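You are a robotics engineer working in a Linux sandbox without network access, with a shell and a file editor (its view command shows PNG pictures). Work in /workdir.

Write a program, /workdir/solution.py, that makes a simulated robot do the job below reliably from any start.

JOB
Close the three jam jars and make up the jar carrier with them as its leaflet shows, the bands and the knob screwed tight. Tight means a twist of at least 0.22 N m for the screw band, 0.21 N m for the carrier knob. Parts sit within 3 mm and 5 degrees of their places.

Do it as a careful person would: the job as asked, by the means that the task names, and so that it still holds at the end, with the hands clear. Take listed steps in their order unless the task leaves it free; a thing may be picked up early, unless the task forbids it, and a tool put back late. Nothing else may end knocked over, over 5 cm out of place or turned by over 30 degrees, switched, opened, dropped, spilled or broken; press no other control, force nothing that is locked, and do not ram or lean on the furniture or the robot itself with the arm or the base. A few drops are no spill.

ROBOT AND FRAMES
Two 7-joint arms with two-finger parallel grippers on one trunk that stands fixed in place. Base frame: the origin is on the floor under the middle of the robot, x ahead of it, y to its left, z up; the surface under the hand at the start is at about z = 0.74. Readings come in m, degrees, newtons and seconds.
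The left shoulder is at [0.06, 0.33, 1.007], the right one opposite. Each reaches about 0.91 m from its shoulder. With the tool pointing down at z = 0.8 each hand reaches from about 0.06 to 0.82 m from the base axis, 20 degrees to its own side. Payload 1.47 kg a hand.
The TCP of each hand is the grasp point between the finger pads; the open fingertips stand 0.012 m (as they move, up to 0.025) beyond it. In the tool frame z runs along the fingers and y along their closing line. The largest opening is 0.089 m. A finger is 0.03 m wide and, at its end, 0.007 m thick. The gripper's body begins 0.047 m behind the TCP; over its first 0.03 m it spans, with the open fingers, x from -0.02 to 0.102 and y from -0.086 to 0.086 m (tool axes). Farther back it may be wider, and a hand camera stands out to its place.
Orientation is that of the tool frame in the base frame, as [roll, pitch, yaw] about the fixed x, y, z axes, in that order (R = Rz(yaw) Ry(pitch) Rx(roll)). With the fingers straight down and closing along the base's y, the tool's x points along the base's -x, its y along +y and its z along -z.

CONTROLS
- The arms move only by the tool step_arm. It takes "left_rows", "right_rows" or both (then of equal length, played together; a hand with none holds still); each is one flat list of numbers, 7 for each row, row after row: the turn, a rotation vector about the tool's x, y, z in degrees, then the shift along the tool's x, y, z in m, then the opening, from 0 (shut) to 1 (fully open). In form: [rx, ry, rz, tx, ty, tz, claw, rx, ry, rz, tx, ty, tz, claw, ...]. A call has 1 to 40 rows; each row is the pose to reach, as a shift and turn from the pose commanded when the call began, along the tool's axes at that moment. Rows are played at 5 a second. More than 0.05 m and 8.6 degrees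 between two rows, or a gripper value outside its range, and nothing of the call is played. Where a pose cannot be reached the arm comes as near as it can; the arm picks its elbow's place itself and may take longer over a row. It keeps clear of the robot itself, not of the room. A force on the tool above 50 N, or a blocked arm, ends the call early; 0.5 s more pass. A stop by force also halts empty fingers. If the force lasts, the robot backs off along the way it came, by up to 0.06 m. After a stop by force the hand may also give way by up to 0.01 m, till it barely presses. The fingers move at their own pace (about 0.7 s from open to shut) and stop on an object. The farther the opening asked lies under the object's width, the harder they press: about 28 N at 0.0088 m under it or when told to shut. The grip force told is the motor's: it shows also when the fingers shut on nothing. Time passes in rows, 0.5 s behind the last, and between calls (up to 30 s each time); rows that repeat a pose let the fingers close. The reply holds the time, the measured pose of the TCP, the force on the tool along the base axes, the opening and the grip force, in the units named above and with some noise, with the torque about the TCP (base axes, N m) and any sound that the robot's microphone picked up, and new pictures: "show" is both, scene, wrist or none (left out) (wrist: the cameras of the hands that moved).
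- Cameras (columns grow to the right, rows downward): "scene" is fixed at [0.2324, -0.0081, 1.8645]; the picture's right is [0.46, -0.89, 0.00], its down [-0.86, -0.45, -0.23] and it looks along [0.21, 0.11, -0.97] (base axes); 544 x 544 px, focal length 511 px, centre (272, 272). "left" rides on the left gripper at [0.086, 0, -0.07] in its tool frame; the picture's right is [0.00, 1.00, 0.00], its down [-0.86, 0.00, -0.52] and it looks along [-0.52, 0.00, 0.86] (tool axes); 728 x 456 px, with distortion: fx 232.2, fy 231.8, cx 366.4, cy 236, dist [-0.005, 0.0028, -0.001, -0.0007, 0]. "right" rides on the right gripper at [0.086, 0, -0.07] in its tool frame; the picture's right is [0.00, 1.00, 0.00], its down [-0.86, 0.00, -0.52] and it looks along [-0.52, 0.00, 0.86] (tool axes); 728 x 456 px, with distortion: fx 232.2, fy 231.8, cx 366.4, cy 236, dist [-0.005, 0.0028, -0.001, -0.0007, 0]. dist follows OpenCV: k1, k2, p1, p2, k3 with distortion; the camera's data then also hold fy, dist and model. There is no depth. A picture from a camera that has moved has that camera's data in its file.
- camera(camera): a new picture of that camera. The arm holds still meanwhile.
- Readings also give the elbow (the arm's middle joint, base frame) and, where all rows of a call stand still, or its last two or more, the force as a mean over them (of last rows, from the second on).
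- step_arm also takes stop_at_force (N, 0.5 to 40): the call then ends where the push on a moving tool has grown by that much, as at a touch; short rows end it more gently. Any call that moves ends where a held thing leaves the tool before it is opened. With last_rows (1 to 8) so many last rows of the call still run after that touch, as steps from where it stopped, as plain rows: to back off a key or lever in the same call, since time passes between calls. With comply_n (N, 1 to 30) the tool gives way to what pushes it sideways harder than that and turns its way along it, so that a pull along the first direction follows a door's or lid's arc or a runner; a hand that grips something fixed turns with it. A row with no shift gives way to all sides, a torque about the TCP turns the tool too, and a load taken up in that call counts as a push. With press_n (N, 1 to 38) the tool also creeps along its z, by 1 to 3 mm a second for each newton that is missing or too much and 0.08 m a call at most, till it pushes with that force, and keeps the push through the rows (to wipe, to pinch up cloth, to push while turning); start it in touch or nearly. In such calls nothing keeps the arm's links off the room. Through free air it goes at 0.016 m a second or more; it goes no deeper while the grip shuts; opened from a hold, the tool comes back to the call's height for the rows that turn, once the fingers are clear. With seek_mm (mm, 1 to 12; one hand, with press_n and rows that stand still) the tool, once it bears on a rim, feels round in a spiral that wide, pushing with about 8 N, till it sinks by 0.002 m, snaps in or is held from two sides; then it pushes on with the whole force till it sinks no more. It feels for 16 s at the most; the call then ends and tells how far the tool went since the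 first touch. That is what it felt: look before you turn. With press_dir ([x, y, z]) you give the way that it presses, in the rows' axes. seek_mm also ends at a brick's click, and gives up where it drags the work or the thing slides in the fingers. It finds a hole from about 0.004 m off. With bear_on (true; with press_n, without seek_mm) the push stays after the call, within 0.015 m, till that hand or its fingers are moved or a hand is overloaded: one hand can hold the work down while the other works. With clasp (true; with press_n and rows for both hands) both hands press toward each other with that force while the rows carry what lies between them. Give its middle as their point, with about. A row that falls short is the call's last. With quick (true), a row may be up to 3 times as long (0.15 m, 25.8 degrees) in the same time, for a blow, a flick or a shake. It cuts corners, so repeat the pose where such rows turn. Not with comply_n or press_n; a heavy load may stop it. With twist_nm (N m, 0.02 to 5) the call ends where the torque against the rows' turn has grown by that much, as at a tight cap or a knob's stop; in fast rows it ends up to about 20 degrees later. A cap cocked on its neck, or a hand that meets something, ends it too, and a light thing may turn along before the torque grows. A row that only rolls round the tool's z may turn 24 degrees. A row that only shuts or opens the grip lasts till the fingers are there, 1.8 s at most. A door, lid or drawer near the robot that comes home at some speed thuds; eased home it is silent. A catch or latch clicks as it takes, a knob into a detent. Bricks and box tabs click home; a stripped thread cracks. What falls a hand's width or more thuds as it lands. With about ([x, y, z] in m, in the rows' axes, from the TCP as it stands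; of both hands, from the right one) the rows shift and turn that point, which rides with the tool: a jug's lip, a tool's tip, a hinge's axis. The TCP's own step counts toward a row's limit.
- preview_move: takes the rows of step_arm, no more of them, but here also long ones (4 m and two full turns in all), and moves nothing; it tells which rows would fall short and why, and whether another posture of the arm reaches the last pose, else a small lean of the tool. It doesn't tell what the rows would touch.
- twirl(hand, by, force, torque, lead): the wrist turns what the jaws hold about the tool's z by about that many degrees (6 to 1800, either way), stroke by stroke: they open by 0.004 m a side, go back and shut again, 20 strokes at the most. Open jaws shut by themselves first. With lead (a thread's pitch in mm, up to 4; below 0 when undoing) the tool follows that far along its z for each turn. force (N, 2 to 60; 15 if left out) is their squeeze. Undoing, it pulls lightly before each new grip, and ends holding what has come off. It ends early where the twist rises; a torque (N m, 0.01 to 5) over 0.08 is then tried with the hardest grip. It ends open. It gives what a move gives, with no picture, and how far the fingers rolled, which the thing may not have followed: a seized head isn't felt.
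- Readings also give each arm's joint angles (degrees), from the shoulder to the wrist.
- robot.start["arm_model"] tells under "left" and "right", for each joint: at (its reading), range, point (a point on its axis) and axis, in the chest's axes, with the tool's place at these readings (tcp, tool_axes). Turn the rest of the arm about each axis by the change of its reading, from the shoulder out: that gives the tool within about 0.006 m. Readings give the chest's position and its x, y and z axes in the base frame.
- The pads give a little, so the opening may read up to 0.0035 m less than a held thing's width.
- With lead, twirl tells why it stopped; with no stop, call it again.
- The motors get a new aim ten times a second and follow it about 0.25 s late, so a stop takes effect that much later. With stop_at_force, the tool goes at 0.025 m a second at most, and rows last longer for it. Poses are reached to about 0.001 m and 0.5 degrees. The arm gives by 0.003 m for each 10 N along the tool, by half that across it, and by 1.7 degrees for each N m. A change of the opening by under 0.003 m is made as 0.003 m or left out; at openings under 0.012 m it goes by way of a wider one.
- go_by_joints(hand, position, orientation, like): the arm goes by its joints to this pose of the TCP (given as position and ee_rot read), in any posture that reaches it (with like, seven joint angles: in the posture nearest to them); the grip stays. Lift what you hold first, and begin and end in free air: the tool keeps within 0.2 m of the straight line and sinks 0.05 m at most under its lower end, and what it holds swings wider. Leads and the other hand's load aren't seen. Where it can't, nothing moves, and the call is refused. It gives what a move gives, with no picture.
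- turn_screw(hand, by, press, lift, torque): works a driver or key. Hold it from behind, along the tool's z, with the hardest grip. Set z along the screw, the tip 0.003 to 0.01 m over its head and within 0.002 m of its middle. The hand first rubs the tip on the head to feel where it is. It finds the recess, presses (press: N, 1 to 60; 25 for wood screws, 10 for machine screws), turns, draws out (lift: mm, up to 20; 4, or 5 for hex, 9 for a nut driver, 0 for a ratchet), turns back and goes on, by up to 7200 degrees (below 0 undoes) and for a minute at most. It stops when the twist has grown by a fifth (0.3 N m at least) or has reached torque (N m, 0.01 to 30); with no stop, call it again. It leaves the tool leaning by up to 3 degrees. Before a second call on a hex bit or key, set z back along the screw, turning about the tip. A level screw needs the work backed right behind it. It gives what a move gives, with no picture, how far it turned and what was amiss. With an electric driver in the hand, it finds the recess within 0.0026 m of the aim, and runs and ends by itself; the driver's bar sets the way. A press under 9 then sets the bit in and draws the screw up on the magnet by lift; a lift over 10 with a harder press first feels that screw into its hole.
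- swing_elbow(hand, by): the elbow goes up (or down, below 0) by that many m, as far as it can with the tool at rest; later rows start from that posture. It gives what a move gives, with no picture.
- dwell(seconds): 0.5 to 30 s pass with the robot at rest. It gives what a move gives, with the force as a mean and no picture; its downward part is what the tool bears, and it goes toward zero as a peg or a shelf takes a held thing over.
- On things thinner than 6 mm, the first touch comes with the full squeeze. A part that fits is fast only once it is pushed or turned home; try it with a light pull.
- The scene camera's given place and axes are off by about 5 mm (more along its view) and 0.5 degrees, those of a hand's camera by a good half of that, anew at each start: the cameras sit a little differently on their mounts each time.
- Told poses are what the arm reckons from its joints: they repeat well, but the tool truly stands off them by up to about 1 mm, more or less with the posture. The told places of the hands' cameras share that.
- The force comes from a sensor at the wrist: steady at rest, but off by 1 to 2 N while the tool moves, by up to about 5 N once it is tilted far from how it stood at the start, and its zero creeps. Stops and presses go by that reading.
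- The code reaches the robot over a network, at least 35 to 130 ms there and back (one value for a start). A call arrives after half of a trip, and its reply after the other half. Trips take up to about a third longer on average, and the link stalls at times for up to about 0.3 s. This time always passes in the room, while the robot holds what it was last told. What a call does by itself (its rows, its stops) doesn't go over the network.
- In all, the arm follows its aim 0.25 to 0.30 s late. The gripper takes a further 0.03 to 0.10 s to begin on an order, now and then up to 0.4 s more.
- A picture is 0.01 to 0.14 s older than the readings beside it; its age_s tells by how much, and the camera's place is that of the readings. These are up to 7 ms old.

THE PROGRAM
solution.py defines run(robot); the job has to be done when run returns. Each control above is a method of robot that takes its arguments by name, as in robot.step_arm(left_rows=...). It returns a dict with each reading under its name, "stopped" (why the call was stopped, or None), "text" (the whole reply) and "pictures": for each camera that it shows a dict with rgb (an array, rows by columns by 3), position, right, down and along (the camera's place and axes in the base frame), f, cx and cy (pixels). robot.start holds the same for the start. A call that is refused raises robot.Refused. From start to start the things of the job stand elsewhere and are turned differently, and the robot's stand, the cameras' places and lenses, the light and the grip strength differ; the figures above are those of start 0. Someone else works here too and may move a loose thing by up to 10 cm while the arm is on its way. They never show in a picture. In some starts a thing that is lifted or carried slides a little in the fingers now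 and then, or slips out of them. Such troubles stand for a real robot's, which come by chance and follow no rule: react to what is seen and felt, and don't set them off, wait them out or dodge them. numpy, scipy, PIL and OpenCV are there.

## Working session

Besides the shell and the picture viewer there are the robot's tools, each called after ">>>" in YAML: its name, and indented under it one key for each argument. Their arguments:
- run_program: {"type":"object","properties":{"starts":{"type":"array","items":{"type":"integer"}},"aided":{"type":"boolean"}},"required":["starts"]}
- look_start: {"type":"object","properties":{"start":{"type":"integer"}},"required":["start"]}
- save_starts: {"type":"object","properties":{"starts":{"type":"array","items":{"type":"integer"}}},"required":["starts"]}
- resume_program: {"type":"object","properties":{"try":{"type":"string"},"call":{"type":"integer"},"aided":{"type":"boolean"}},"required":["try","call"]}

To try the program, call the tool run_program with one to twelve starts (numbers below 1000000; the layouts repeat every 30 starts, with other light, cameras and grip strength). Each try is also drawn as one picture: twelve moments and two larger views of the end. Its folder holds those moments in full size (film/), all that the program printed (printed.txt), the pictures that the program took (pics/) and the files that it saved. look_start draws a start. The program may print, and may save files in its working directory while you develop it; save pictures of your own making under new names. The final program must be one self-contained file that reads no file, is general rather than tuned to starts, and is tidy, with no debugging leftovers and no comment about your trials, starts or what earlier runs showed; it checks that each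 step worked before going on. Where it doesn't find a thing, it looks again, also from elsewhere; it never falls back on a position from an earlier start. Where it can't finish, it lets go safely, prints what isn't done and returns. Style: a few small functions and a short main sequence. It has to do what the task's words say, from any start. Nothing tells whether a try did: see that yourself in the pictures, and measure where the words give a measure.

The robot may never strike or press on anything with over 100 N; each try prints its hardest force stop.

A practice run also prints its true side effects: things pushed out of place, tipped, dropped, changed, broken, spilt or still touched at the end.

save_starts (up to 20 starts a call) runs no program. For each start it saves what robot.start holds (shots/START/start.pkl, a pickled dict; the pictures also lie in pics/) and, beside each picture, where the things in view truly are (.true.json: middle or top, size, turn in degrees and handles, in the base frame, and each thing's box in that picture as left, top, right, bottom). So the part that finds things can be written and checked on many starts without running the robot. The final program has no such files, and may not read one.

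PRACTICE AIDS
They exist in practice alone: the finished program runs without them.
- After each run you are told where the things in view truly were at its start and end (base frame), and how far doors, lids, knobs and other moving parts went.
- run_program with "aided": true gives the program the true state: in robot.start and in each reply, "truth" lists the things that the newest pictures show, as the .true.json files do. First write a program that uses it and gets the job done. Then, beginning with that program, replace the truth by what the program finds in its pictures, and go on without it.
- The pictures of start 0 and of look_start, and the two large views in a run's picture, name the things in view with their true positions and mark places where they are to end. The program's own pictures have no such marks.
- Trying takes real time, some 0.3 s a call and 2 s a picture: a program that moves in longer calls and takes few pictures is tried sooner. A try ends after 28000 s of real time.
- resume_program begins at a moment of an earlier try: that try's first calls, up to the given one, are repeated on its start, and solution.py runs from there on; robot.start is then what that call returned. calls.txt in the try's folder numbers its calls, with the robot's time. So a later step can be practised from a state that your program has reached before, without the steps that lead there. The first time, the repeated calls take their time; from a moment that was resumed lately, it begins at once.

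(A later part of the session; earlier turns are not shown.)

>>> run_program:
  starts: [64,65,66,67,68,69,70,71,72,73,74,75]
  aided: true

```text
start 64: the program ran to its end; ended at 1409 s after 632 calls; force stops 0; side effects: none; picture: runs/029_start64/film.png
truly, at the start (base frame, m): jar carrier middle [0.707, -0.032, 0.813], turned -81.0 degrees; glass-top jar middle [0.543, 0.067, 0.782], turned 96.0 degrees; sealing ring middle [0.564, -0.211, 0.756], turned -85.0 degrees; glass disc lid middle [0.46, -0.277, 0.746], turned 91.0 degrees; glass-top jar middle [0.449, 0.211, 0.782], turned -50.0 degrees; sealing ring middle [0.571, -0.293, 0.756], turned -85.0 degrees; glass disc lid middle [0.866, -0.315, 0.746], turned -104.0 degrees; glass-top jar middle [0.454, 0.43, 0.782], turned 73.0 degrees; sealing ring middle [0.579, -0.374, 0.756], turned -85.0 degrees; glass disc lid middle [0.434, -0.049, 0.746], turned -10.0 degrees; wooden sleeve middle [0.658, -0.422, 0.77], turned -30.0 degrees; screw band middle [0.451, 0.111, 0.753], turned 136.0 degrees; screw band middle [0.656, 0.239, 0.753], turned 38.0 degrees; screw band middle [0.627, 0.456, 0.753], turned 43.0 degrees; carrier knob middle [0.51, -0.054, 0.755], turned 124.0 degrees; ribbed drying board middle [0.571, -0.293, 0.747], turned -85.0 degrees
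truly, at the end (base frame, m): jar carrier middle [0.656, -0.019, 0.813], turned -64.0 degrees; glass-top jar middle [0.708, -0.054, 0.79], turned -11.0 degrees; glass disc lid middle [0.662, 0.044, 0.832], turned -177.0 degrees; glass-top jar middle [0.6, -0.046, 0.79], turned -120.0 degrees; glass disc lid middle [0.601, -0.046, 0.832], turned -16.0 degrees; glass-top jar middle [0.662, 0.044, 0.79], turned -154.0 degrees; glass disc lid middle [0.708, -0.055, 0.832], turned -80.0 degrees; wooden sleeve middle [0.655, -0.02, 0.845], turned 12.0 degrees; screw band middle [0.708, -0.054, 0.827], turned -128.0 degrees; screw band middle [0.662, 0.044, 0.827], turned -35.0 degrees; screw band middle [0.6, -0.046, 0.827], turned 158.0 degrees; carrier knob middle [0.656, -0.019, 0.89], turned -34.0 degrees
Looking again: the ring slipped out of the fingers
The carrier is made up; the bands and the knob are tight.

start 65: the program ran to its end; ended at 1289 s after 604 calls; force stops 0; side effects: none; picture: runs/029_start65/film.png
truly, at the start (base frame, m): jar carrier middle [0.505, 0.135, 0.813], turned -98.0 degrees; glass-top jar middle [0.725, 0.266, 0.782], turned 17.0 degrees; sealing ring middle [0.48, -0.038, 0.756], turned -90.0 degrees; glass disc lid middle [0.805, -0.117, 0.746], turned -179.0 degrees; glass-top jar middle [0.39, 0.461, 0.782], turned 73.0 degrees; sealing ring middle [0.48, -0.12, 0.756], turned -90.0 degrees; glass disc lid middle [0.566, -0.098, 0.746], turned -111.0 degrees; glass-top jar middle [0.69, 0.453, 0.782], turned -167.0 degrees; sealing ring middle [0.48, -0.202, 0.756], turned -90.0 degrees; glass disc lid middle [0.377, -0.07, 0.746], turned -93.0 degrees; wooden sleeve middle [0.398, -0.127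, 0.77], turned -67.0 degrees; screw band middle [0.448, 0.347, 0.753], turned -24.0 degrees; screw band middle [0.587, 0.371, 0.753], turned -112.0 degrees; screw band middle [0.627, 0.585, 0.753], turned 15.0 degrees; carrier knob middle [0.371, -0.182, 0.755], turned -145.0 degrees; ribbed drying board middle [0.48, -0.12, 0.747], turned -90.0 degrees
truly, at the end (base frame, m): jar carrier middle [0.505, 0.135, 0.813], turned -98.0 degrees; glass-top jar middle [0.544, 0.184, 0.79], turned 139.0 degrees; glass disc lid middle [0.529, 0.077, 0.832], turned -108.0 degrees; glass-top jar middle [0.529, 0.076, 0.79], turned 46.0 degrees; glass disc lid middle [0.444, 0.142, 0.832], turned 65.0 degrees; glass-top jar middle [0.443, 0.142, 0.79], turned 67.0 degrees; glass disc lid middle [0.543, 0.184, 0.832], turned -61.0 degrees; wooden sleeve middle [0.505, 0.135, 0.845], turned -47.0 degrees; screw band middle [0.529, 0.076, 0.827], turned -178.0 degrees; screw band middle [0.443, 0.142, 0.827], turned -24.0 degrees; screw band middle [0.544, 0.184, 0.827], turned -123.0 degrees; carrier knob middle [0.505, 0.135, 0.89], turned -137.0 degrees
Looking again: the band is no longer where it stood
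The carrier is made up; the bands and the knob are tight.

start 66: the program ran to its end; ended at 843 s after 374 calls; force stops 0; side effects: none; picture: runs/029_start66/film.png
truly, at the start (base frame, m): jar carrier middle [0.502, 0.133, 0.813], turned 88.0 degrees; glass-top jar middle [0.735, 0.117, 0.782], turned -122.0 degrees; sealing ring middle [0.465, -0.063, 0.756], turned -98.0 degrees; glass disc lid middle [0.637, -0.178, 0.746], turned -98.0 degrees; glass-top jar middle [0.551, 0.321, 0.782], turned 89.0 degrees; sealing ring middle [0.454, -0.144, 0.756], turned -98.0 degrees; glass disc lid middle [0.7, -0.104, 0.746], turned -102.0 degrees; glass-top jar middle [0.66, 0.315, 0.782], turned 138.0 degrees; sealing ring middle [0.443, -0.225, 0.756], turned -98.0 degrees; glass disc lid middle [0.575, -0.287, 0.746], turned 71.0 degrees; wooden sleeve middle [0.584, -0.005, 0.77], turned -138.0 degrees; screw band middle [0.674, 0.224, 0.753], turned 10.0 degrees; screw band middle [0.485, 0.42, 0.753], turned 148.0 degrees; screw band middle [0.813, 0.434, 0.753], turned 121.0 degrees; carrier knob middle [0.756, 0.017, 0.755], turned -77.0 degrees; ribbed drying board middle [0.454, -0.144, 0.747], turned -98.0 degrees
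truly, at the end (base frame, m): jar carrier middle [0.502, 0.133, 0.813], turned 88.0 degrees; glass-top jar middle [0.565, 0.13, 0.79], turned -103.0 degrees; sealing ring middle [0.475, 0.188, 0.824], turned 169.0 degrees; glass disc lid middle [0.637, -0.178, 0.746], turned -98.0 degrees; glass-top jar middle [0.468, 0.079, 0.79], turned -31.0 degrees; sealing ring middle [0.566, 0.13, 0.824], turned 73.0 degrees; glass disc lid middle [0.7, -0.104, 0.746], turned -102.0 degrees; glass-top jar middle [0.475, 0.188, 0.79], turned -112.0 degrees; sealing ring middle [0.414, 0.179, 0.749], turned 92.0 degrees; glass disc lid middle [0.575, -0.287, 0.746], turned 71.0 degrees; wooden sleeve middle [0.584, -0.005, 0.77], turned -138.0 degrees; screw band middle [0.674, 0.224, 0.753], turned 10.0 degrees; screw band middle [0.485, 0.42, 0.753], turned 148.0 degrees; screw band middle [0.813, 0.434, 0.753], turned 121.0 degrees; carrier knob middle [0.756, 0.017, 0.755], turned -77.0 degrees
Looking again: the ring slipped out of the fingers
Looking again: the ring slipped out of the fingers
Looking again: the ring lies askew in the fingers
Looking again: no ring is within reach
Looking again: no ring is within reach
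Looking again: no ring is within reach
Not finished: no ring is within reach

start 67: the program ran to its end; ended at 1280 s after 593 calls; force stops 0; side effects: none; picture: runs/029_start67/film.png
truly, at the start (base frame, m): jar carrier middle [0.617, -0.057, 0.813], turned -89.0 degrees; glass-top jar middle [0.609, 0.186, 0.782], turned -170.0 degrees; sealing ring middle [0.428, -0.161, 0.756], turned -90.0 degrees; glass disc lid middle [0.734, -0.39, 0.746], turned 129.0 degrees; glass-top jar middle [0.788, 0.048, 0.782], turned -41.0 degrees; sealing ring middle [0.428, -0.243, 0.756], turned -90.0 degrees; glass disc lid middle [0.553, -0.414, 0.746], turned 126.0 degrees; glass-top jar middle [0.518, 0.124, 0.782], turned -20.0 degrees; sealing ring middle [0.428, -0.325, 0.756], turned -90.0 degrees; glass disc lid middle [0.738, -0.209, 0.746], turned -98.0 degrees; wooden sleeve middle [0.593, 0.1, 0.77], turned 144.0 degrees; screw band middle [0.435, -0.023, 0.753], turned -37.0 degrees; screw band middle [0.557, 0.353, 0.753], turned 118.0 degrees; screw band middle [0.747, 0.243, 0.753], turned -17.0 degrees; carrier knob middle [0.539, -0.248, 0.755], turned 86.0 degrees; ribbed drying board middle [0.428, -0.243, 0.747], turned -90.0 degrees
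truly, at the end (base frame, m): jar carrier middle [0.618, -0.057, 0.813], turned -89.0 degrees; glass-top jar middle [0.557, -0.058, 0.79], turned -6.0 degrees; glass disc lid middle [0.557, -0.059, 0.832], turned 152.0 degrees; glass-top jar middle [0.649, -0.003, 0.79], turned -31.0 degrees; glass disc lid middle [0.649, -0.004, 0.832], turned -133.0 degrees; glass-top jar middle [0.65, -0.11, 0.79], turned -58.0 degrees; glass disc lid middle [0.649, -0.11, 0.832], turned -67.0 degrees; wooden sleeve middle [0.618, -0.058, 0.845], turned 134.0 degrees; screw band middle [0.65, -0.11, 0.827], turned 139.0 degrees; screw band middle [0.557, -0.058, 0.827], turned 124.0 degrees; screw band middle [0.649, -0.003, 0.827], turned -112.0 degrees; carrier knob middle [0.618, -0.057, 0.89], turned 94.0 degrees
The carrier is made up; the bands and the knob are tight.

start 68: the program ran to its end; ended at 1289 s after 581 calls; force stops 0; side effects: none; picture: runs/029_start68/film.png
truly, at the start (base frame, m): jar carrier middle [0.51, 0.083, 0.813], turned 177.0 degrees; glass-top jar middle [0.696, 0.013, 0.782], turned 164.0 degrees; sealing ring middle [0.506, -0.136, 0.756], turned -98.0 degrees; glass disc lid middle [0.63, -0.088, 0.746], turned -69.0 degrees; glass-top jar middle [0.509, 0.331, 0.782], turned -16.0 degrees; sealing ring middle [0.495, -0.217, 0.756], turned -98.0 degrees; glass disc lid middle [0.735, -0.116, 0.746], turned 154.0 degrees; glass-top jar middle [0.482, 0.549, 0.782], turned -65.0 degrees; sealing ring middle [0.484, -0.298, 0.756], turned -98.0 degrees; glass disc lid middle [0.807, -0.226, 0.746], turned -77.0 degrees; wooden sleeve middle [0.591, -0.246, 0.77], turned -129.0 degrees; screw band middle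 [0.726, 0.266, 0.753], turned 61.0 degrees; screw band middle [0.396, 0.393, 0.753], turned -143.0 degrees; screw band middle [0.641, 0.422, 0.753], turned -60.0 degrees; carrier knob middle [0.64, 0.25, 0.755], turned 140.0 degrees; ribbed drying board middle [0.495, -0.217, 0.747], turned -98.0 degrees
truly, at the end (base frame, m): jar carrier middle [0.51, 0.083, 0.813], turned 177.0 degrees; glass-top jar middle [0.515, 0.146, 0.79], turned -5.0 degrees; glass disc lid middle [0.515, 0.146, 0.832], turned 32.0 degrees; glass-top jar middle [0.455, 0.056, 0.79], turned -98.0 degrees; glass disc lid middle [0.456, 0.055, 0.832], turned 52.0 degrees; glass-top jar middle [0.563, 0.048, 0.79], turned -68.0 degrees; glass disc lid middle [0.563, 0.047, 0.832], turned -30.0 degrees; wooden sleeve middle [0.509, 0.083, 0.845], turned -98.0 degrees; screw band middle [0.515, 0.146, 0.827], turned 27.0 degrees; screw band middle [0.455, 0.056, 0.827], turned -24.0 degrees; screw band middle [0.563, 0.048, 0.827], turned 131.0 degrees; carrier knob middle [0.51, 0.083, 0.89], turned 103.0 degrees
The carrier is made up; the bands and the knob are tight.

start 69: the program ran to its end; ended at 1335 s after 584 calls; force stops 0; side effects: none; picture: runs/029_start69/film.png
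truly, at the start (base frame, m): jar carrier middle [0.554, 0.145, 0.813], turned -83.0 degrees; glass-top jar middle [0.537, 0.314, 0.782], turned -97.0 degrees; sealing ring middle [0.512, -0.048, 0.756], turned -89.0 degrees; glass disc lid middle [0.682, -0.025, 0.746], turned -111.0 degrees; glass-top jar middle [0.521, 0.43, 0.782], turned 85.0 degrees; sealing ring middle [0.513, -0.13, 0.756], turned -89.0 degrees; glass disc lid middle [0.516, -0.375, 0.746], turned 10.0 degrees; glass-top jar middle [0.517, 0.521, 0.782], turned 83.0 degrees; sealing ring middle [0.514, -0.212, 0.756], turned -89.0 degrees; glass disc lid middle [0.647, -0.108, 0.746], turned -84.0 degrees; wooden sleeve middle [0.74, 0.101, 0.77], turned -48.0 degrees; screw band middle [0.723, 0.224, 0.753], turned -79.0 degrees; screw band middle [0.386, 0.219, 0.753], turned -149.0 degrees; screw band middle [0.616, 0.432, 0.753], turned -85.0 degrees; carrier knob middle [0.415, -0.093, 0.755], turned 146.0 degrees; ribbed drying board middle [0.513, -0.13, 0.747], turned -89.0 degrees
truly, at the end (base frame, m): jar carrier middle [0.612, 0.097, 0.813], turned -83.0 degrees; glass-top jar middle [0.649, 0.048, 0.79], turned -52.0 degrees; glass disc lid middle [0.648, 0.048, 0.832], turned -41.0 degrees; glass-top jar middle [0.637, 0.154, 0.79], turned -144.0 degrees; glass disc lid middle [0.637, 0.155, 0.832], turned 129.0 degrees; glass-top jar middle [0.55, 0.089, 0.79], turned -69.0 degrees; glass disc lid middle [0.55, 0.089, 0.832], turned 113.0 degrees; wooden sleeve middle [0.612, 0.096, 0.845], turned -38.0 degrees; screw band middle [0.637, 0.154, 0.827], turned -156.0 degrees; screw band middle [0.649, 0.048, 0.827], turned 81.0 degrees; screw band middle [0.55, 0.089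, 0.827], turned 16.0 degrees; carrier knob middle [0.612, 0.097, 0.89], turned 150.0 degrees
The carrier is made up; the bands and the knob are tight.

start 70: the program ran to its end; ended at 568 s after 280 calls; force stops 0; side effects: none; picture: runs/029_start70/film.png
truly, at the start (base frame, m): jar carrier middle [0.561, 0.032, 0.813], turned -89.0 degrees; glass-top jar middle [0.575, 0.363, 0.782], turned 45.0 degrees; sealing ring middle [0.521, -0.165, 0.756], turned -100.0 degrees; glass disc lid middle [0.657, -0.16, 0.746], turned -98.0 degrees; glass-top jar middle [0.638, 0.202, 0.782], turned -68.0 degrees; sealing ring middle [0.506, -0.245, 0.756], turned -100.0 degrees; glass disc lid middle [0.395, -0.302, 0.746], turned 52.0 degrees; glass-top jar middle [0.389, 0.476, 0.782], turned -138.0 degrees; sealing ring middle [0.492, -0.326, 0.756], turned -100.0 degrees; glass disc lid middle [0.67, -0.314, 0.746], turned 103.0 degrees; wooden sleeve middle [0.747, 0.109, 0.77], turned 62.0 degrees; screw band middle [0.729, -0.065, 0.753], turned -178.0 degrees; screw band middle [0.449, 0.318, 0.753], turned 8.0 degrees; screw band middle [0.685, 0.359, 0.753], turned 126.0 degrees; carrier knob middle [0.809, -0.24, 0.755], turned -171.0 degrees; ribbed drying board middle [0.506, -0.245, 0.747], turned -100.0 degrees
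truly, at the end (base frame, m): jar carrier middle [0.561, 0.032, 0.813], turned -89.0 degrees; glass-top jar middle [0.501, 0.032, 0.79], turned -135.0 degrees; glass disc lid middle [0.595, -0.02, 0.832], turned -139.0 degrees; glass-top jar middle [0.592, 0.087, 0.79], turned 3.0 degrees; glass disc lid middle [0.593, 0.088, 0.832], turned 92.0 degrees; glass-top jar middle [0.594, -0.02, 0.79], turned 142.0 degrees; glass disc lid middle [0.501, 0.032, 0.832], turned -118.0 degrees; wooden sleeve middle [0.747, 0.109, 0.77], turned 62.0 degrees; screw band middle [0.729, -0.065, 0.753], turned -178.0 degrees; screw band middle [0.449, 0.318, 0.753], turned 8.0 degrees; screw band middle [0.685, 0.359, 0.753], turned 126.0 degrees; carrier knob middle [0.809, -0.24, 0.755], turned -171.0 degrees
Looking again: the band is no longer where it stood
Looking again: the band is no longer where it stood
Looking again: the band is no longer where it stood
Not finished: the band is no longer where it stood

start 71: the program ran to its end; ended at 1359 s after 609 calls; force stops 0; side effects: none; picture: runs/029_start71/film.png
truly, at the start (base frame, m): jar carrier middle [0.561, 0.12, 0.813], turned -92.0 degrees; glass-top jar middle [0.53, 0.502, 0.782], turned 41.0 degrees; sealing ring middle [0.495, -0.108, 0.756], turned -87.0 degrees; glass disc lid middle [0.365, -0.061, 0.746], turned -84.0 degrees; glass-top jar middle [0.417, 0.296, 0.782], turned 163.0 degrees; sealing ring middle [0.499, -0.19, 0.756], turned -87.0 degrees; glass disc lid middle [0.718, -0.076, 0.746], turned -168.0 degrees; glass-top jar middle [0.42, 0.399, 0.782], turned 173.0 degrees; sealing ring middle [0.503, -0.272, 0.756], turned -87.0 degrees; glass disc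 lid middle [0.601, -0.035, 0.746], turned -79.0 degrees; wooden sleeve middle [0.771, -0.175, 0.77], turned 97.0 degrees; screw band middle [0.66, 0.293, 0.753], turned -179.0 degrees; screw band middle [0.725, 0.146, 0.753], turned -125.0 degrees; screw band middle [0.575, 0.362, 0.753], turned -1.0 degrees; carrier knob middle [0.575, -0.21, 0.755], turned -6.0 degrees; ribbed drying board middle [0.499, -0.19, 0.747], turned -87.0 degrees
truly, at the end (base frame, m): jar carrier middle [0.561, 0.12, 0.813], turned -92.0 degrees; glass-top jar middle [0.595, 0.172, 0.79], turned 141.0 degrees; glass disc lid middle [0.595, 0.173, 0.832], turned 38.0 degrees; glass-top jar middle [0.499, 0.122, 0.79], turned 57.0 degrees; glass disc lid middle [0.591, 0.064, 0.832], turned -170.0 degrees; glass-top jar middle [0.591, 0.064, 0.79], turned 126.0 degrees; glass disc lid middle [0.498, 0.123, 0.832], turned 96.0 degrees; wooden sleeve middle [0.561, 0.12, 0.845], turned 87.0 degrees; screw band middle [0.499, 0.122, 0.827], turned -82.0 degrees; screw band middle [0.595, 0.172, 0.827], turned 161.0 degrees; screw band middle [0.591, 0.064, 0.827], turned -157.0 degrees; carrier knob middle [0.561, 0.12, 0.89], turned 14.0 degrees
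Looking again: the lid is no longer where it stood
The carrier is made up; the bands and the knob are tight.

start 72: the program ran to its end; ended at 779 s after 356 calls; force stops 0; side effects: none; picture: runs/029_start72/film.png
truly, at the start (base frame, m): jar carrier middle [0.507, 0.11, 0.813], turned 11.0 degrees; glass-top jar middle [0.491, 0.325, 0.782], turned 63.0 degrees; sealing ring middle [0.433, -0.096, 0.756], turned -79.0 degrees; glass disc lid middle [0.842, -0.201, 0.746], turned -120.0 degrees; glass-top jar middle [0.698, 0.211, 0.782], turned -150.0 degrees; sealing ring middle [0.448, -0.177, 0.756], turned -79.0 degrees; glass disc lid middle [0.68, 0.121, 0.746], turned -85.0 degrees; glass-top jar middle [0.411, 0.504, 0.782], turned 69.0 degrees; sealing ring middle [0.463, -0.257, 0.756], turned -79.0 degrees; glass disc lid middle [0.691, -0.193, 0.746], turned 52.0 degrees; wooden sleeve middle [0.576, -0.084, 0.77], turned -122.0 degrees; screw band middle [0.581, 0.299, 0.753], turned -2.0 degrees; screw band middle [0.592, 0.578, 0.753], turned 51.0 degrees; screw band middle [0.737, 0.446, 0.753], turned 140.0 degrees; carrier knob middle [0.531, -0.346, 0.755], turned -28.0 degrees; ribbed drying board middle [0.448, -0.177, 0.747], turned -79.0 degrees
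truly, at the end (base frame, m): jar carrier middle [0.507, 0.11, 0.813], turned 11.0 degrees; glass-top jar middle [0.449, 0.131, 0.79], turned -118.0 degrees; sealing ring middle [0.485, 0.088, 0.763], turned -144.0 degrees; glass disc lid middle [0.842, -0.201, 0.746], turned -120.0 degrees; glass-top jar middle [0.554, 0.152, 0.79], turned -101.0 degrees; sealing ring middle [0.45, 0.131, 0.824], turned 36.0 degrees; glass disc lid middle [0.68, 0.121, 0.746], turned -85.0 degrees; glass-top jar middle [0.519, 0.05, 0.79], turned -42.0 degrees; sealing ring middle [0.554, 0.151, 0.824], turned -48.0 degrees; glass disc lid middle [0.691, -0.193, 0.746], turned 52.0 degrees; wooden sleeve middle [0.576, -0.084, 0.77], turned -122.0 degrees; screw band middle [0.581, 0.299, 0.753], turned -2.0 degrees; screw band middle [0.592, 0.578, 0.753], turned 51.0 degrees; screw band middle [0.737, 0.446, 0.753], turned 140.0 degrees; carrier knob middle [0.531, -0.346, 0.755], turned -28.0 degrees
Looking again: the ring slipped out of the fingers
Looking again: the ring does not go onto its seat
Looking again: no ring is within reach
Looking again: no ring is within reach
Looking again: no ring is within reach
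Not finished: no ring is within reach

start 73: the program ran to its end; ended at 1571 s after 691 calls; force stops 0; side effects: none; picture: runs/029_start73/film.png
truly, at the start (base frame, m): jar carrier middle [0.615, 0.094, 0.813], turned 178.0 degrees; glass-top jar middle [0.446, 0.149, 0.782], turned -95.0 degrees; sealing ring middle [0.512, -0.107, 0.756], turned -93.0 degrees; glass disc lid middle [0.708, -0.075, 0.746], turned -44.0 degrees; glass-top jar middle [0.505, 0.345, 0.782], turned 180.0 degrees; sealing ring middle [0.507, -0.189, 0.756], turned -93.0 degrees; glass disc lid middle [0.763, -0.293, 0.746], turned -65.0 degrees; glass-top jar middle [0.642, 0.341, 0.782], turned 167.0 degrees; sealing ring middle [0.503, -0.271, 0.756], turned -93.0 degrees; glass disc lid middle [0.738, -0.187, 0.746], turned -46.0 degrees; wooden sleeve middle [0.465, -0.369, 0.77], turned 175.0 degrees; screw band middle [0.589, 0.252, 0.753], turned 84.0 degrees; screw band middle [0.369, 0.359, 0.753], turned -160.0 degrees; screw band middle [0.478, 0.522, 0.753], turned -176.0 degrees; carrier knob middle [0.611, -0.09, 0.755], turned -88.0 degrees; ribbed drying board middle [0.507, -0.189, 0.747], turned -93.0 degrees
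truly, at the end (base frame, m): jar carrier middle [0.615, 0.094, 0.813], turned 178.0 degrees; glass-top jar middle [0.669, 0.061, 0.79], turned -21.0 degrees; glass disc lid middle [0.56, 0.064, 0.832], turned 97.0 degrees; glass-top jar middle [0.561, 0.064, 0.79], turned 39.0 degrees; glass disc lid middle [0.669, 0.061, 0.832], turned 18.0 degrees; glass-top jar middle [0.619, 0.156, 0.79], turned -39.0 degrees; glass disc lid middle [0.619, 0.157, 0.832], turned 68.0 degrees; wooden sleeve middle [0.615, 0.093, 0.845], turned -132.0 degrees; screw band middle [0.619, 0.156, 0.827], turned -63.0 degrees; screw band middle [0.669, 0.061, 0.827], turned 69.0 degrees; screw band middle [0.561, 0.064, 0.827], turned -139.0 degrees; carrier knob middle [0.615, 0.094, 0.89], turned -77.0 degrees
Looking again: the lid is no longer where it stood
Looking again: the lid does not go onto its seat
The carrier is made up; the bands and the knob are tight.

start 74: the program ran to its end; ended at 622 s after 283 calls; force stops 0; side effects: none; picture: runs/029_start74/film.png
truly, at the start (base frame, m): jar carrier middle [0.481, 0.154, 0.813], turned -88.0 degrees; glass-top jar middle [0.399, 0.391, 0.782], turned -143.0 degrees; sealing ring middle [0.369, -0.038, 0.756], turned -101.0 degrees; glass disc lid middle [0.661, -0.219, 0.746], turned 81.0 degrees; glass-top jar middle [0.551, 0.351, 0.782], turned 12.0 degrees; sealing ring middle [0.353, -0.118, 0.756], turned -101.0 degrees; glass disc lid middle [0.664, -0.026, 0.746], turned -130.0 degrees; glass-top jar middle [0.452, 0.58, 0.782], turned -124.0 degrees; sealing ring middle [0.338, -0.199, 0.756], turned -101.0 degrees; glass disc lid middle [0.576, -0.122, 0.746], turned 27.0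 degrees; wooden sleeve middle [0.604, -0.256, 0.77], turned 155.0 degrees; screw band middle [0.672, 0.063, 0.753], turned -74.0 degrees; screw band middle [0.633, 0.471, 0.753], turned -12.0 degrees; screw band middle [0.674, 0.335, 0.753], turned 0.0 degrees; carrier knob middle [0.491, -0.064, 0.755], turned 141.0 degrees; ribbed drying board middle [0.353, -0.118, 0.747], turned -101.0 degrees
truly, at the end (base frame, m): jar carrier middle [0.481, 0.154, 0.813], turned -88.0 degrees; glass-top jar middle [0.515, 0.102, 0.79], turned 150.0 degrees; sealing ring middle [0.512, 0.205, 0.754], turned -71.0 degrees; glass disc lid middle [0.661, -0.219, 0.746], turned 81.0 degrees; glass-top jar middle [0.504, 0.414, 0.782], turned 22.0 degrees; sealing ring middle [0.482, 0.35, 0.742], turned -8.0 degrees; glass disc lid middle [0.664, -0.026, 0.746], turned -130.0 degrees; glass-top jar middle [0.418, 0.152, 0.79], turned 29.0 degrees; sealing ring middle [0.511, 0.204, 0.75], turned -49.0 degrees; glass disc lid middle [0.576, -0.122, 0.746], turned 27.0 degrees; wooden sleeve middle [0.604, -0.256, 0.77], turned 155.0 degrees; screw band middle [0.672, 0.063, 0.753], turned -74.0 degrees; screw band middle [0.633, 0.471, 0.753], turned -12.0 degrees; screw band middle [0.674, 0.335, 0.753], turned 0.0 degrees; carrier knob middle [0.491, -0.064, 0.755], turned 141.0 degrees
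Looking again: the jar lies askew in the fingers
Looking again: the ring does not sit in its place
Looking again: the ring slipped out of the fingers
Looking again: the ring does not sit in its place
Not finished: the ring lies askew in the fingers

start 75: the program ran to its end; ended at 1315 s after 606 calls; force stops 0; side effects: none; picture: runs/029_start75/film.png
truly, at the start (base frame, m): jar carrier middle [0.458, -0.014, 0.813], turned 98.0 degrees; glass-top jar middle [0.644, 0.356, 0.782], turned -15.0 degrees; sealing ring middle [0.425, -0.193, 0.756], turned -103.0 degrees; glass disc lid middle [0.729, -0.175, 0.746], turned 158.0 degrees; glass-top jar middle [0.395, 0.264, 0.782], turned 134.0 degrees; sealing ring middle [0.406, -0.272, 0.756], turned -103.0 degrees; glass disc lid middle [0.615, -0.228, 0.746], turned 39.0 degrees; glass-top jar middle [0.631, 0.256, 0.782], turned 59.0 degrees; sealing ring middle [0.387, -0.352, 0.756], turned -103.0 degrees; glass disc lid middle [0.711, -0.395, 0.746], turned -162.0 degrees; wooden sleeve middle [0.68, 0.165, 0.77], turned 159.0 degrees; screw band middle [0.541, 0.161, 0.753], turned 85.0 degrees; screw band middle [0.634, 0.097, 0.753], turned 84.0 degrees; screw band middle [0.527, 0.303, 0.753], turned 10.0 degrees; carrier knob middle [0.672, -0.096, 0.755], turned 125.0 degrees; ribbed drying board middle [0.406, -0.272, 0.747], turned -103.0 degrees
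truly, at the end (base frame, m): jar carrier middle [0.458, -0.014, 0.813], turned 98.0 degrees; glass-top jar middle [0.521, -0.005, 0.79], turned 15.0 degrees; glass disc lid middle [0.521, -0.006, 0.832], turned 111.0 degrees; glass-top jar middle [0.436, -0.072, 0.79], turned 87.0 degrees; glass disc lid middle [0.421, 0.037, 0.832], turned 180.0 degrees; glass-top jar middle [0.421, 0.036, 0.79], turned -108.0 degrees; glass disc lid middle [0.435, -0.072, 0.832], turned -162.0 degrees; wooden sleeve middle [0.459, -0.015, 0.845], turned 127.0 degrees; screw band middle [0.421, 0.036, 0.827], turned 60.0 degrees; screw band middle [0.521, -0.005, 0.827], turned -80.0 degrees; screw band middle [0.436, -0.072, 0.827], turned 175.0 degrees; carrier knob middle [0.458, -0.014, 0.89], turned 136.0 degrees
Looking again: the jar is no longer where it stood
The carrier is made up; the bands and the knob are tight.
```

```bash
cd /workdir && python dev/rep.py '029_start66' '029_start70' '029_start72' '029_start73' '029_start74' | grep -v "closed jar" | cut -c1-190
```

```text
== 029_start66 506
   220.3 r carry<bring<put_on [0.353, 0.136, 0.7992] [-180.0, 0.3, 35.3]  ...  w 0.0 q 50 47 stopped in row 30 (right hand): the held thing left the tool; the commanded pose is now the measu
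   220.3  PRINT Looking again: the ring slipped out of the fingers
   306.6  LOC ring <lambda><look_at_seat<fit None share 0.56 moved None ERR None 18
   335.6 r carry<bring<put_on [0.4215, 0.2137, 0.8705] [-179.9, 0.0, 56.6 ...  w 0.0 q 52 20 stopped in row 7 (right hand): the held thing left the tool; the commanded pose is now the measur
   335.6  PRINT Looking again: the ring slipped out of the fingers
   419.9  LOC ring <lambda><look_at_seat<fit None share 0.56 moved None ERR None 17
   442.8  HOLD ring review_hold<bring 0.002 [-1.1 -1. 1.1 -3.6] share 0.59 TRUE (([ 0.5, -0.1, -0.4]), 5)
   442.8  HOLD ring review_hold<bring 0.012 [-1.1 -1. 1.1 -3.6] share 0.59 TRUE (([ 0.5, -0.1, -0.4]), 5)
   473.5  LOC ring spot<take<fit [0.4222 0.2216 0.74 ] share 0.51 moved [-0.9 1.1] ERR [ 2.2 -0.4 1. ] 165
   477.6  LOC ring take<fit<insist [0.4226 0.2214 0.74 ] share 0.44 moved [ 0.4 -0.2] ERR [ 2.6 -0.6 1. ] 165
   480.9  HOLD ring grasp<take 0.002 [-3.9 0.9 1.6 2.3] share 0.49 TRUE (([ 0.5, 0.6, -6. ]), 166)
   483.7  HOLD ring review_hold<bring 0.002 [-4.2 0.7 2.8 1.3] share 0.37 TRUE (([ 0.7, 0.8, -6.1]), 166)
   483.7  HOLD ring review_hold<bring 0.012 [-3.5 0.5 1.5 2.1] share 0.36 TRUE (([ 0.7, 0.8, -6.1]), 166)
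   483.7  PRINT Looking again: the ring lies askew in the fingers
   589.9  LOC ring <lambda><look_at_seat<fit None share 0.56 moved None ERR None 0
   607.0  HOLD ring grasp<take 0.002 [ 0.2 0.4 -0.6 0. ] share 0.79 TRUE (([ 0.2, 0.4, -0. ]), 180)
   616.1  HOLD ring review_hold<bring 0.002 [ 0.3 -0. -0.3 -0.1] share 0.90 TRUE (([-0.1, 0.8, -0.5]), 180)
   616.1  HOLD ring review_hold<bring 0.012 [ 0.3 -0. -0.3 -0.1] share 0.90 TRUE (([-0.1, 0.8, -0.5]), 180)
   626.2  HOLD ring review_hold<put_on 0.002 [-0.2 -0.2 -0.3 -0.4] share 0.71 TRUE (([-0. , 0.3, -0.9]), 180)
   626.2  HOLD ring review_hold<put_on 0.012 [-0.2 -0.2 -0.3 -0.3] share 0.73 TRUE (([-0. , 0.3, -0.9]), 180)
   633.3  PRINT Looking again: no ring is within reach
   691.5  PRINT Looking again: no ring is within reach
   767.1  PRINT Looking again: no ring is within reach
   843.1  PRINT Not finished: no ring is within reach
   twists [] loc err p50/p95 [0.5 1.8]
== 029_start70 413
   454.7  PRINT Looking again: the band is no longer where it stood
   490.5  PRINT Looking again: the band is no longer where it stood
   526.7  PRINT Looking again: the band is no longer where it stood
   563.5  PRINT Not finished: the band is no longer where it stood
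   twists [] loc err p50/p95 [0.5 0.8]
== 029_start72 508
   256.6  LOC ring spot<take<fit [ 0.4316 -0.0975 0.754 ] share 0.78 moved [0.2 0.7] ERR [-1.4 -1.5 -0. ] 0
   260.7  LOC ring take<fit<insist [ 0.4316 -0.0977 0.754 ] share 0.52 moved [-0. -0.1] ERR [-1.4 -1.7 -0. ] 0
   264.2  HOLD ring grasp<take 0.002 [ 0.4 0. -2.6 -1.1] share 0.81 TRUE (([ 0.5, -0.8, 0. ]), 1)
   271.9  HOLD ring review_hold<bring 0.002 [ 0.5 -0.1 -2.8 -4.1] share 0.92 TRUE (([-0.2, -0.5, -1.9]), 5)
   271.9  HOLD ring review_hold<bring 0.012 [ 0.5 -0.1 -2.8 -4.1] share 0.93 TRUE (([-0.2, -0.5, -1.9]), 5)
   284.5  SHORT ring 2.9
   286.2  PRINT Looking again: the ring slipped out of the fingers
   362.6  LOC ring <lambda><look_at_seat<fit None share 0.47 moved None ERR None 52
   400.3  SHORT ring 4.2
   414.9  SHORT ring 4.2
   429.5  SHORT ring 3.7
   429.5  PRINT Looking again: the ring does not go onto its seat
   532.3  LOC ring <lambda><look_at_seat<fit None share 0.53 moved None ERR None 148
   578.8  PRINT Looking again: no ring is within reach
   638.6  PRINT Looking again: no ring is within reach
   709.1  PRINT Looking again: no ring is within reach
   778.4  PRINT Not finished: no ring is within reach
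   twists [] loc err p50/p95 [0.7 1.9]
== 029_start73 992
   254.4  HOLD ring grasp<take 0.002 [ 0. 0.5 -2.3 -0. ] share 0.74 TRUE (([-0.4, -0.5, -0. ]), 0)
   262.4  HOLD ring review_hold<bring 0.002 [ 0.6 0.6 -2.6 1.2] share 0.67 TRUE (([-0.4, 0.1, 0.3]), 0)
   270.7  HOLD ring review_hold<put_on 0.002 [-0.5 -0.1 -0.2 -1.6] share 0.73 TRUE (([-1.4, -1. , 3. ]), 2)
   270.7  HOLD ring review_hold<put_on 0.012 [-0.5 -0.1 -0.2 -1.6] share 0.74 TRUE (([-1.4, -1. , 3. ]), 2)
   274.9  SHORT ring 3.5
   276.3  HOLD ring review_hold<bring 0.002 [ 0.1 0.1 0. -1.2] share 0.70 TRUE (([-1.2, -1.1, 3.6]), 2)
   276.3  HOLD ring review_hold<bring 0.012 [ 0.1 0.1 0. -1.2] share 0.70 TRUE (([-1.2, -1.1, 3.6]), 2)
   284.7  HOLD ring review_hold<put_on 0.002 [-0.4 0.1 0.2 -0.5] share 0.70 TRUE (([-1. , -0.8, 3.4]), 3)
   284.7  HOLD ring review_hold<put_on 0.012 [-0.4 0.1 0.2 -0.5] share 0.70 TRUE (([-1. , -0.8, 3.4]), 3)
   288.8  SHORT ring 3.4
   290.3  HOLD ring review_hold<bring 0.002 [-1.5 -0.4 1.4 0.6] share 0.67 TRUE (([-0.9, -1.4, 3.7]), 1)
   290.3  HOLD ring review_hold<bring 0.012 [-1.5 -0.4 1.4 0.6] share 0.67 TRUE (([-0.9, -1.4, 3.7]), 1)
   298.9  HOLD ring review_hold<put_on 0.002 [ 1.1 0.2 -1.3 -1.6] share 0.78 TRUE (([ 0.6, -0.5, 2.2]), 3)
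   298.9  HOLD ring review_hold<put_on 0.012 [ 1.1 0.3 -1.3 -1.6] share 0.75 TRUE (([ 0.6, -0.5, 2.2]), 3)
   316.2  LOC ring take<fit<insist [ 0.5057 -0.1901 0.754 ] share 0.45 moved [-0.7 -0.2] ERR [-2.3 -1.1 -0. ] 0
   319.5  HOLD ring grasp<take 0.002 [ 0.4 0.3 -2.5 -0.3] share 0.73 TRUE (([ 0.6, -0.7, 0. ]), 0)
   336.0  HOLD ring review_hold<put_on 0.002 [ 0.4 -0.3 -0.2 -0.7] share 0.77 TRUE (([ 0.5, -1.3, 2.1]), 1)
   336.0  HOLD ring review_hold<put_on 0.012 [ 0.4 -0.3 -0.2 -0.7] share 0.77 TRUE (([ 0.5, -1.3, 2.1]), 1)
   336.0  LOC carrier see_carrier<put_on<fit None share 0.33 moved None ERR None 0
   355.8  LOC lid take<fit<insist [ 0.7358 -0.1882 0.74 ] share 0.53 moved [-0.7 -0.1] ERR [-2.2 -1.2 0. ] 0
   359.4  HOLD lid grasp<take 0.002 [ 2.1 0. -2.6 -0.8] share 0.92 TRUE (([ 1.7, -0.9, 0.3]), 0)
   364.6  HOLD lid review_hold<bring 0.002 [ 1.2 0.2 -2.4 -0.4] share 0.83 TRUE (([ 2.1, -1.1, -0.6]), 0)
   364.6  HOLD lid review_hold<bring 0.012 [ 1.2 0.2 -2.4 -0.4] share 0.83 TRUE (([ 2.1, -1.1, -0.6]), 0)
   374.9  HOLD lid review_hold<put_on 0.002 [ 0.1 -0.1 0.2 0.4] share 0.83 TRUE (([ 0.8, -1.2, 2.4]), 0)
   374.9  HOLD lid review_hold<put_on 0.012 [ 2.5 -0. 2.2 15.5] share 0.55 TRUE (([ 0.8, -1.2, 2.4]), 0)
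   374.9  LOC mouth see_seat<put_on<fit [0.6184 0.1537 0.748 ] share 0.70 moved [-0.3 -1.4] ERR [-0.6 -2.3 0. ] 0
   379.3  SHORT lid 2.5
   382.1  LOC lid <lambda><check_seated<fit [0.6175 0.153 0.826 ] share 0.55 moved [-0.8 -0.7] ERR [-0.5 -3. 0. ] 0
   392.7  LOC lid take<fit<insist None share 0.02 moved None ERR None 0
   392.7  PRINT Looking again: the lid is no longer where it stood
   436.2  LOC lid take<fit<insist [ 0.6953 -0.1586 0.74 ] share 0.43 moved [-0.5 -0.9] ERR [-1.7 -1.6 0. ] 0
   440.0  HOLD lid grasp<take 0.002 [ 1.4 0.5 -2.7 -0.7] share 0.83 TRUE (([ 1.8, -0.6, 0. ]), 0)
   444.3  HOLD lid review_hold<bring 0.002 [ 1.5 0.2 -2.7 -0.1] share 0.90 TRUE (([ 2.5, -0.7, -0.2]), 0)
   444.3  HOLD lid review_hold<bring 0.012 [ 1.6 0.2 -2.7 -0.1] share 0.90 TRUE (([ 2.5, -0.7, -0.2]), 0)
   453.1  HOLD lid review_hold<put_on 0.002 [ 0. 0.2 -0.1 -0.5] share 0.79 TRUE (([0.4, 1. , 2.7]), 0)
   453.1  HOLD lid review_hold<put_on 0.012 [ 0. 0.2 -0.1 -0.5] share 0.77 TRUE (([0.4, 1. , 2.7]), 0)
   453.1  LOC mouth see_seat<put_on<fit [0.5575 0.0622 0.748 ] share 0.36 moved [-0.4 -1.9] ERR [-3.5 -3.8 0. ] 0
   457.2  SHORT lid 8.4
   474.5  SEEK [ 0.6 -4. -4.5]
   476.0  HOLD lid review_hold<bring 0.002 [-0.2 0. -1.6 -0.6] share 0.83 TRUE (([-0.4, 0.3, 1.7]), 1)
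   476.0  HOLD lid review_hold<bring 0.012 [-0.2 0. -1.6 -0.6] share 0.83 TRUE (([-0.4, 0.3, 1.7]), 1)
   484.4  HOLD lid review_hold<put_on 0.002 [-0. -0. 0.2 -0.1] share 0.83 TRUE (([-0.3, 0.8, 2.5]), 0)
   484.4  HOLD lid review_hold<put_on 0.012 [-0. -0. 0.2 -0.1] share 0.83 TRUE (([-0.3, 0.8, 2.5]), 0)
   484.4  LOC mouth see_seat<put_on<fit None share 0.30 moved None ERR None 0
   488.6  SHORT lid 8.7
   505.8  SEEK [-4.4 1.6 -3.7]
   507.3  HOLD lid review_hold<bring 0.002 [-0.3 -0.2 -0.3 0.5] share 0.92 TRUE (([-0.3, 0.2, 2.1]), 1)
   507.3  HOLD lid review_hold<bring 0.012 [-0.3 -0.2 -0.3 0.5] share 0.92 TRUE (([-0.3, 0.2, 2.1]), 1)
   515.8  HOLD lid review_hold<put_on 0.002 [-0.3 0.2 -0. 0.3] share 0.91 TRUE (([-0.4, 0.4, 3.1]), 1)
   515.8  HOLD lid review_hold<put_on 0.012 [-0.3 0.2 -0. 0.3] share 0.91 TRUE (([-0.4, 0.4, 3.1]), 1)
   515.8  LOC mouth see_seat<put_on<fit None share 0.45 moved None ERR None 0
   520.2  SHORT lid 8.3
   537.4  SEEK [ 1.5 2.9 -4.8]
   537.4  PRINT Looking again: the lid does not go onto its seat
   592.6  LOC lid <lambda><look_at_seat<fit None share 0.42 moved None ERR None 0
   606.4  LOC lid take<fit<insist [ 0.5266 -0.4475 0.74 ] share 0.52 moved [-0.5 -0.5] ERR [-2.4 -0.5 0. ] 0
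   610.3  HOLD lid grasp<take 0.002 [ 1.3 0.6 -2.4 -1.2] share 0.83 TRUE (([ 1.8, -0.1, -0. ]), 0)
   622.5  HOLD lid review_hold<bring 0.002 [ 1.1 0.5 -2.2 -0.1] share 0.90 TRUE (([1.6, 0.9, 0.1]), 0)
   631.1  HOLD lid review_hold<put_on 0.002 [ 0.4 -0.5 -0.5 -0.7] share 0.81 TRUE (([0.2, 0.4, 2.5]), 0)
   631.1  HOLD lid review_hold<put_on 0.012 [ 0.4 -0.5 -0.5 -0.7] share 0.81 TRUE (([0.2, 0.4, 2.5]), 0)
   631.1  LOC mouth see_seat<put_on<fit None share 0.39 moved None ERR None 0
   635.3  SHORT lid 8.3
   639.6  SEEK [ 2.2 0.3 -6.3]
   658.7  LOC lid take<fit<insist [ 0.7607 -0.2942 0.74 ] share 0.51 moved [-0.7 -0.1] ERR [-2.3 -1.2 0. ] 0
   662.8  HOLD lid grasp<take 0.002 [ 1.9 0. -2.6 -0.4] share 0.91 TRUE (([ 1.6, -1.2, 0.3]), 0)
   679.5  LOC mouth see_seat<put_on<fit [0.6672 0.06 0.748 ] share 0.82 moved [-0.9 -0.9] ERR [-1.8 -1. 0. ] 0
   688.1  LOC lid <lambda><check_seated<fit [0.6657 0.0598 0.826 ] share 0.57 moved [-1.4 -0.2] ERR [-2.3 -1.2 0. ] 0
   1352.3  HOLD sleeve review_hold<bring 0.002 [-1.6 0.2 0.9 2.3] share 0.76 TRUE (([ 1.4, -0.7, -0. ]), 0)
   1362.4  HOLD sleeve review_hold<put_on 0.002 [ 2.3 -0.1 -1.8 -2.4] share 0.81 TRUE (([ 4.2, -1.4, -0.8]), 4)
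   1362.4  HOLD sleeve review_hold<put_on 0.012 [ 2.3 -0.1 -1.8 -2.5] share 0.81 TRUE (([ 4.2, -1.4, -0.8]), 4)
   1372.3  LOC sleeve <lambda><check_seated<fit [0.6132 0.0915 0.815 ] share 0.76 moved [-2.4 -1.7] ERR [-1.8 -1.5 0. ] 0
   1567.4  HEIGHT knob [0.616 0.0948 0.8738] share 0.69 [0.615 0.094 0.875]
   1567.4  PRINT The carrier is made up; the bands and the knob are tight.
   twists [0.51, 0.49, 0.49, 0.42] loc err p50/p95 [1.  2.5]
== 029_start74 375
   103.4  HOLD jar review_hold<bring 0.002 [-0.8 -0. 1.8 -2.9] share 0.81 TRUE (([-0.2, -0. , 0.8]), 0)
   112.2  HOLD jar review_hold<put_on 0.002 [-0.1 -0.1 -0.2 -0.1] share 0.85 TRUE (([-0.9, 0.1, -1. ]), 3)
   112.2  HOLD jar review_hold<put_on 0.012 [-0.1 -0.1 -0.2 -0.1] share 0.86 TRUE (([-0.9, 0.1, -1. ]), 3)
   183.2 l carry<bring<put_on [0.532, 0.2883, 0.8413] [-180.0, -0.1, 26.3 ...  w 0.0372 q 16 35 stopped in row 16 (left hand): the held thing left the tool; the commanded pose is now the mea
   183.2  HOLD jar review_hold<bring 0.002 [ 0.4 1.1 -1.3 1.9] share 0.17 TRUE (([ 5.9, -1.1, 40. ]), 2)
   183.2  HOLD jar review_hold<bring 0.012 [-13. 1. -9.5 -19.5] share 0.45 TRUE (([ 5.9, -1.1, 40. ]), 2)
   183.2  PRINT Looking again: the jar lies askew in the fingers
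   232.6  LOC jar <lambda><look_at_seat<fit [0.5089 0.2095 0.748 ] share 0.13 moved [0. 0.] ERR [90.9 57.5 0. ] 0
   268.7  LOC jar see_seat<put_on<fit None share 0.22 moved None ERR None 0
   273.1  SHORT ring -4.9
   275.9  LOC ring <lambda><check_seated<fit None share 0.22 moved None ERR None 0
   275.9  PRINT Looking again: the ring does not sit in its place
   357.0  LOC ring <lambda><look_at_seat<fit None share 0.21 moved None ERR None 0
   389.3 r carry<bring<put_on [0.4549, 0.2454, 0.8698] [-179.9, 0.2, 46.5 ...  w 0.0 q 131 -5 stopped in row 30 (right hand): the held thing left the tool; the commanded pose is now the meas
   389.3  PRINT Looking again: the ring slipped out of the fingers
   471.6  LOC ring <lambda><look_at_seat<fit None share 0.19 moved None ERR None 0
   501.7  LOC jar see_seat<put_on<fit None share 0.19 moved None ERR None 0
   506.1  SHORT ring -4.8
   508.9  LOC ring <lambda><check_seated<fit None share 0.22 moved None ERR None 0
   508.9  PRINT Looking again: the ring does not sit in its place
   584.4  LOC ring <lambda><look_at_seat<fit None share 0.21 moved None ERR None 0
   597.4  LOC ring take<fit<insist [0.4519 0.2585 0.74 ] share 0.38 moved [0.4 0.4] ERR [1.9 1.5 1. ] 167
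   600.6  HOLD ring grasp<take 0.002 [-3.5 0.7 2.8 -1.8] share 0.38 TRUE (([ 0.4, 0.2, -5. ]), 167)
   603.4  HOLD ring review_hold<bring 0.002 [-1.6 0.7 0.6 -2.5] share 0.38 TRUE (([ 0.5, 0.1, -5.7]), 167)
   603.4  HOLD ring review_hold<bring 0.012 [ 2.8 1.7 -8.9 8.6] share 0.38 TRUE (([ 0.5, 0.1, -5.7]), 167)
   603.4  PRINT Not finished: the ring lies askew in the fingers
   twists [] loc err p50/p95 [0.8 2.4]
```

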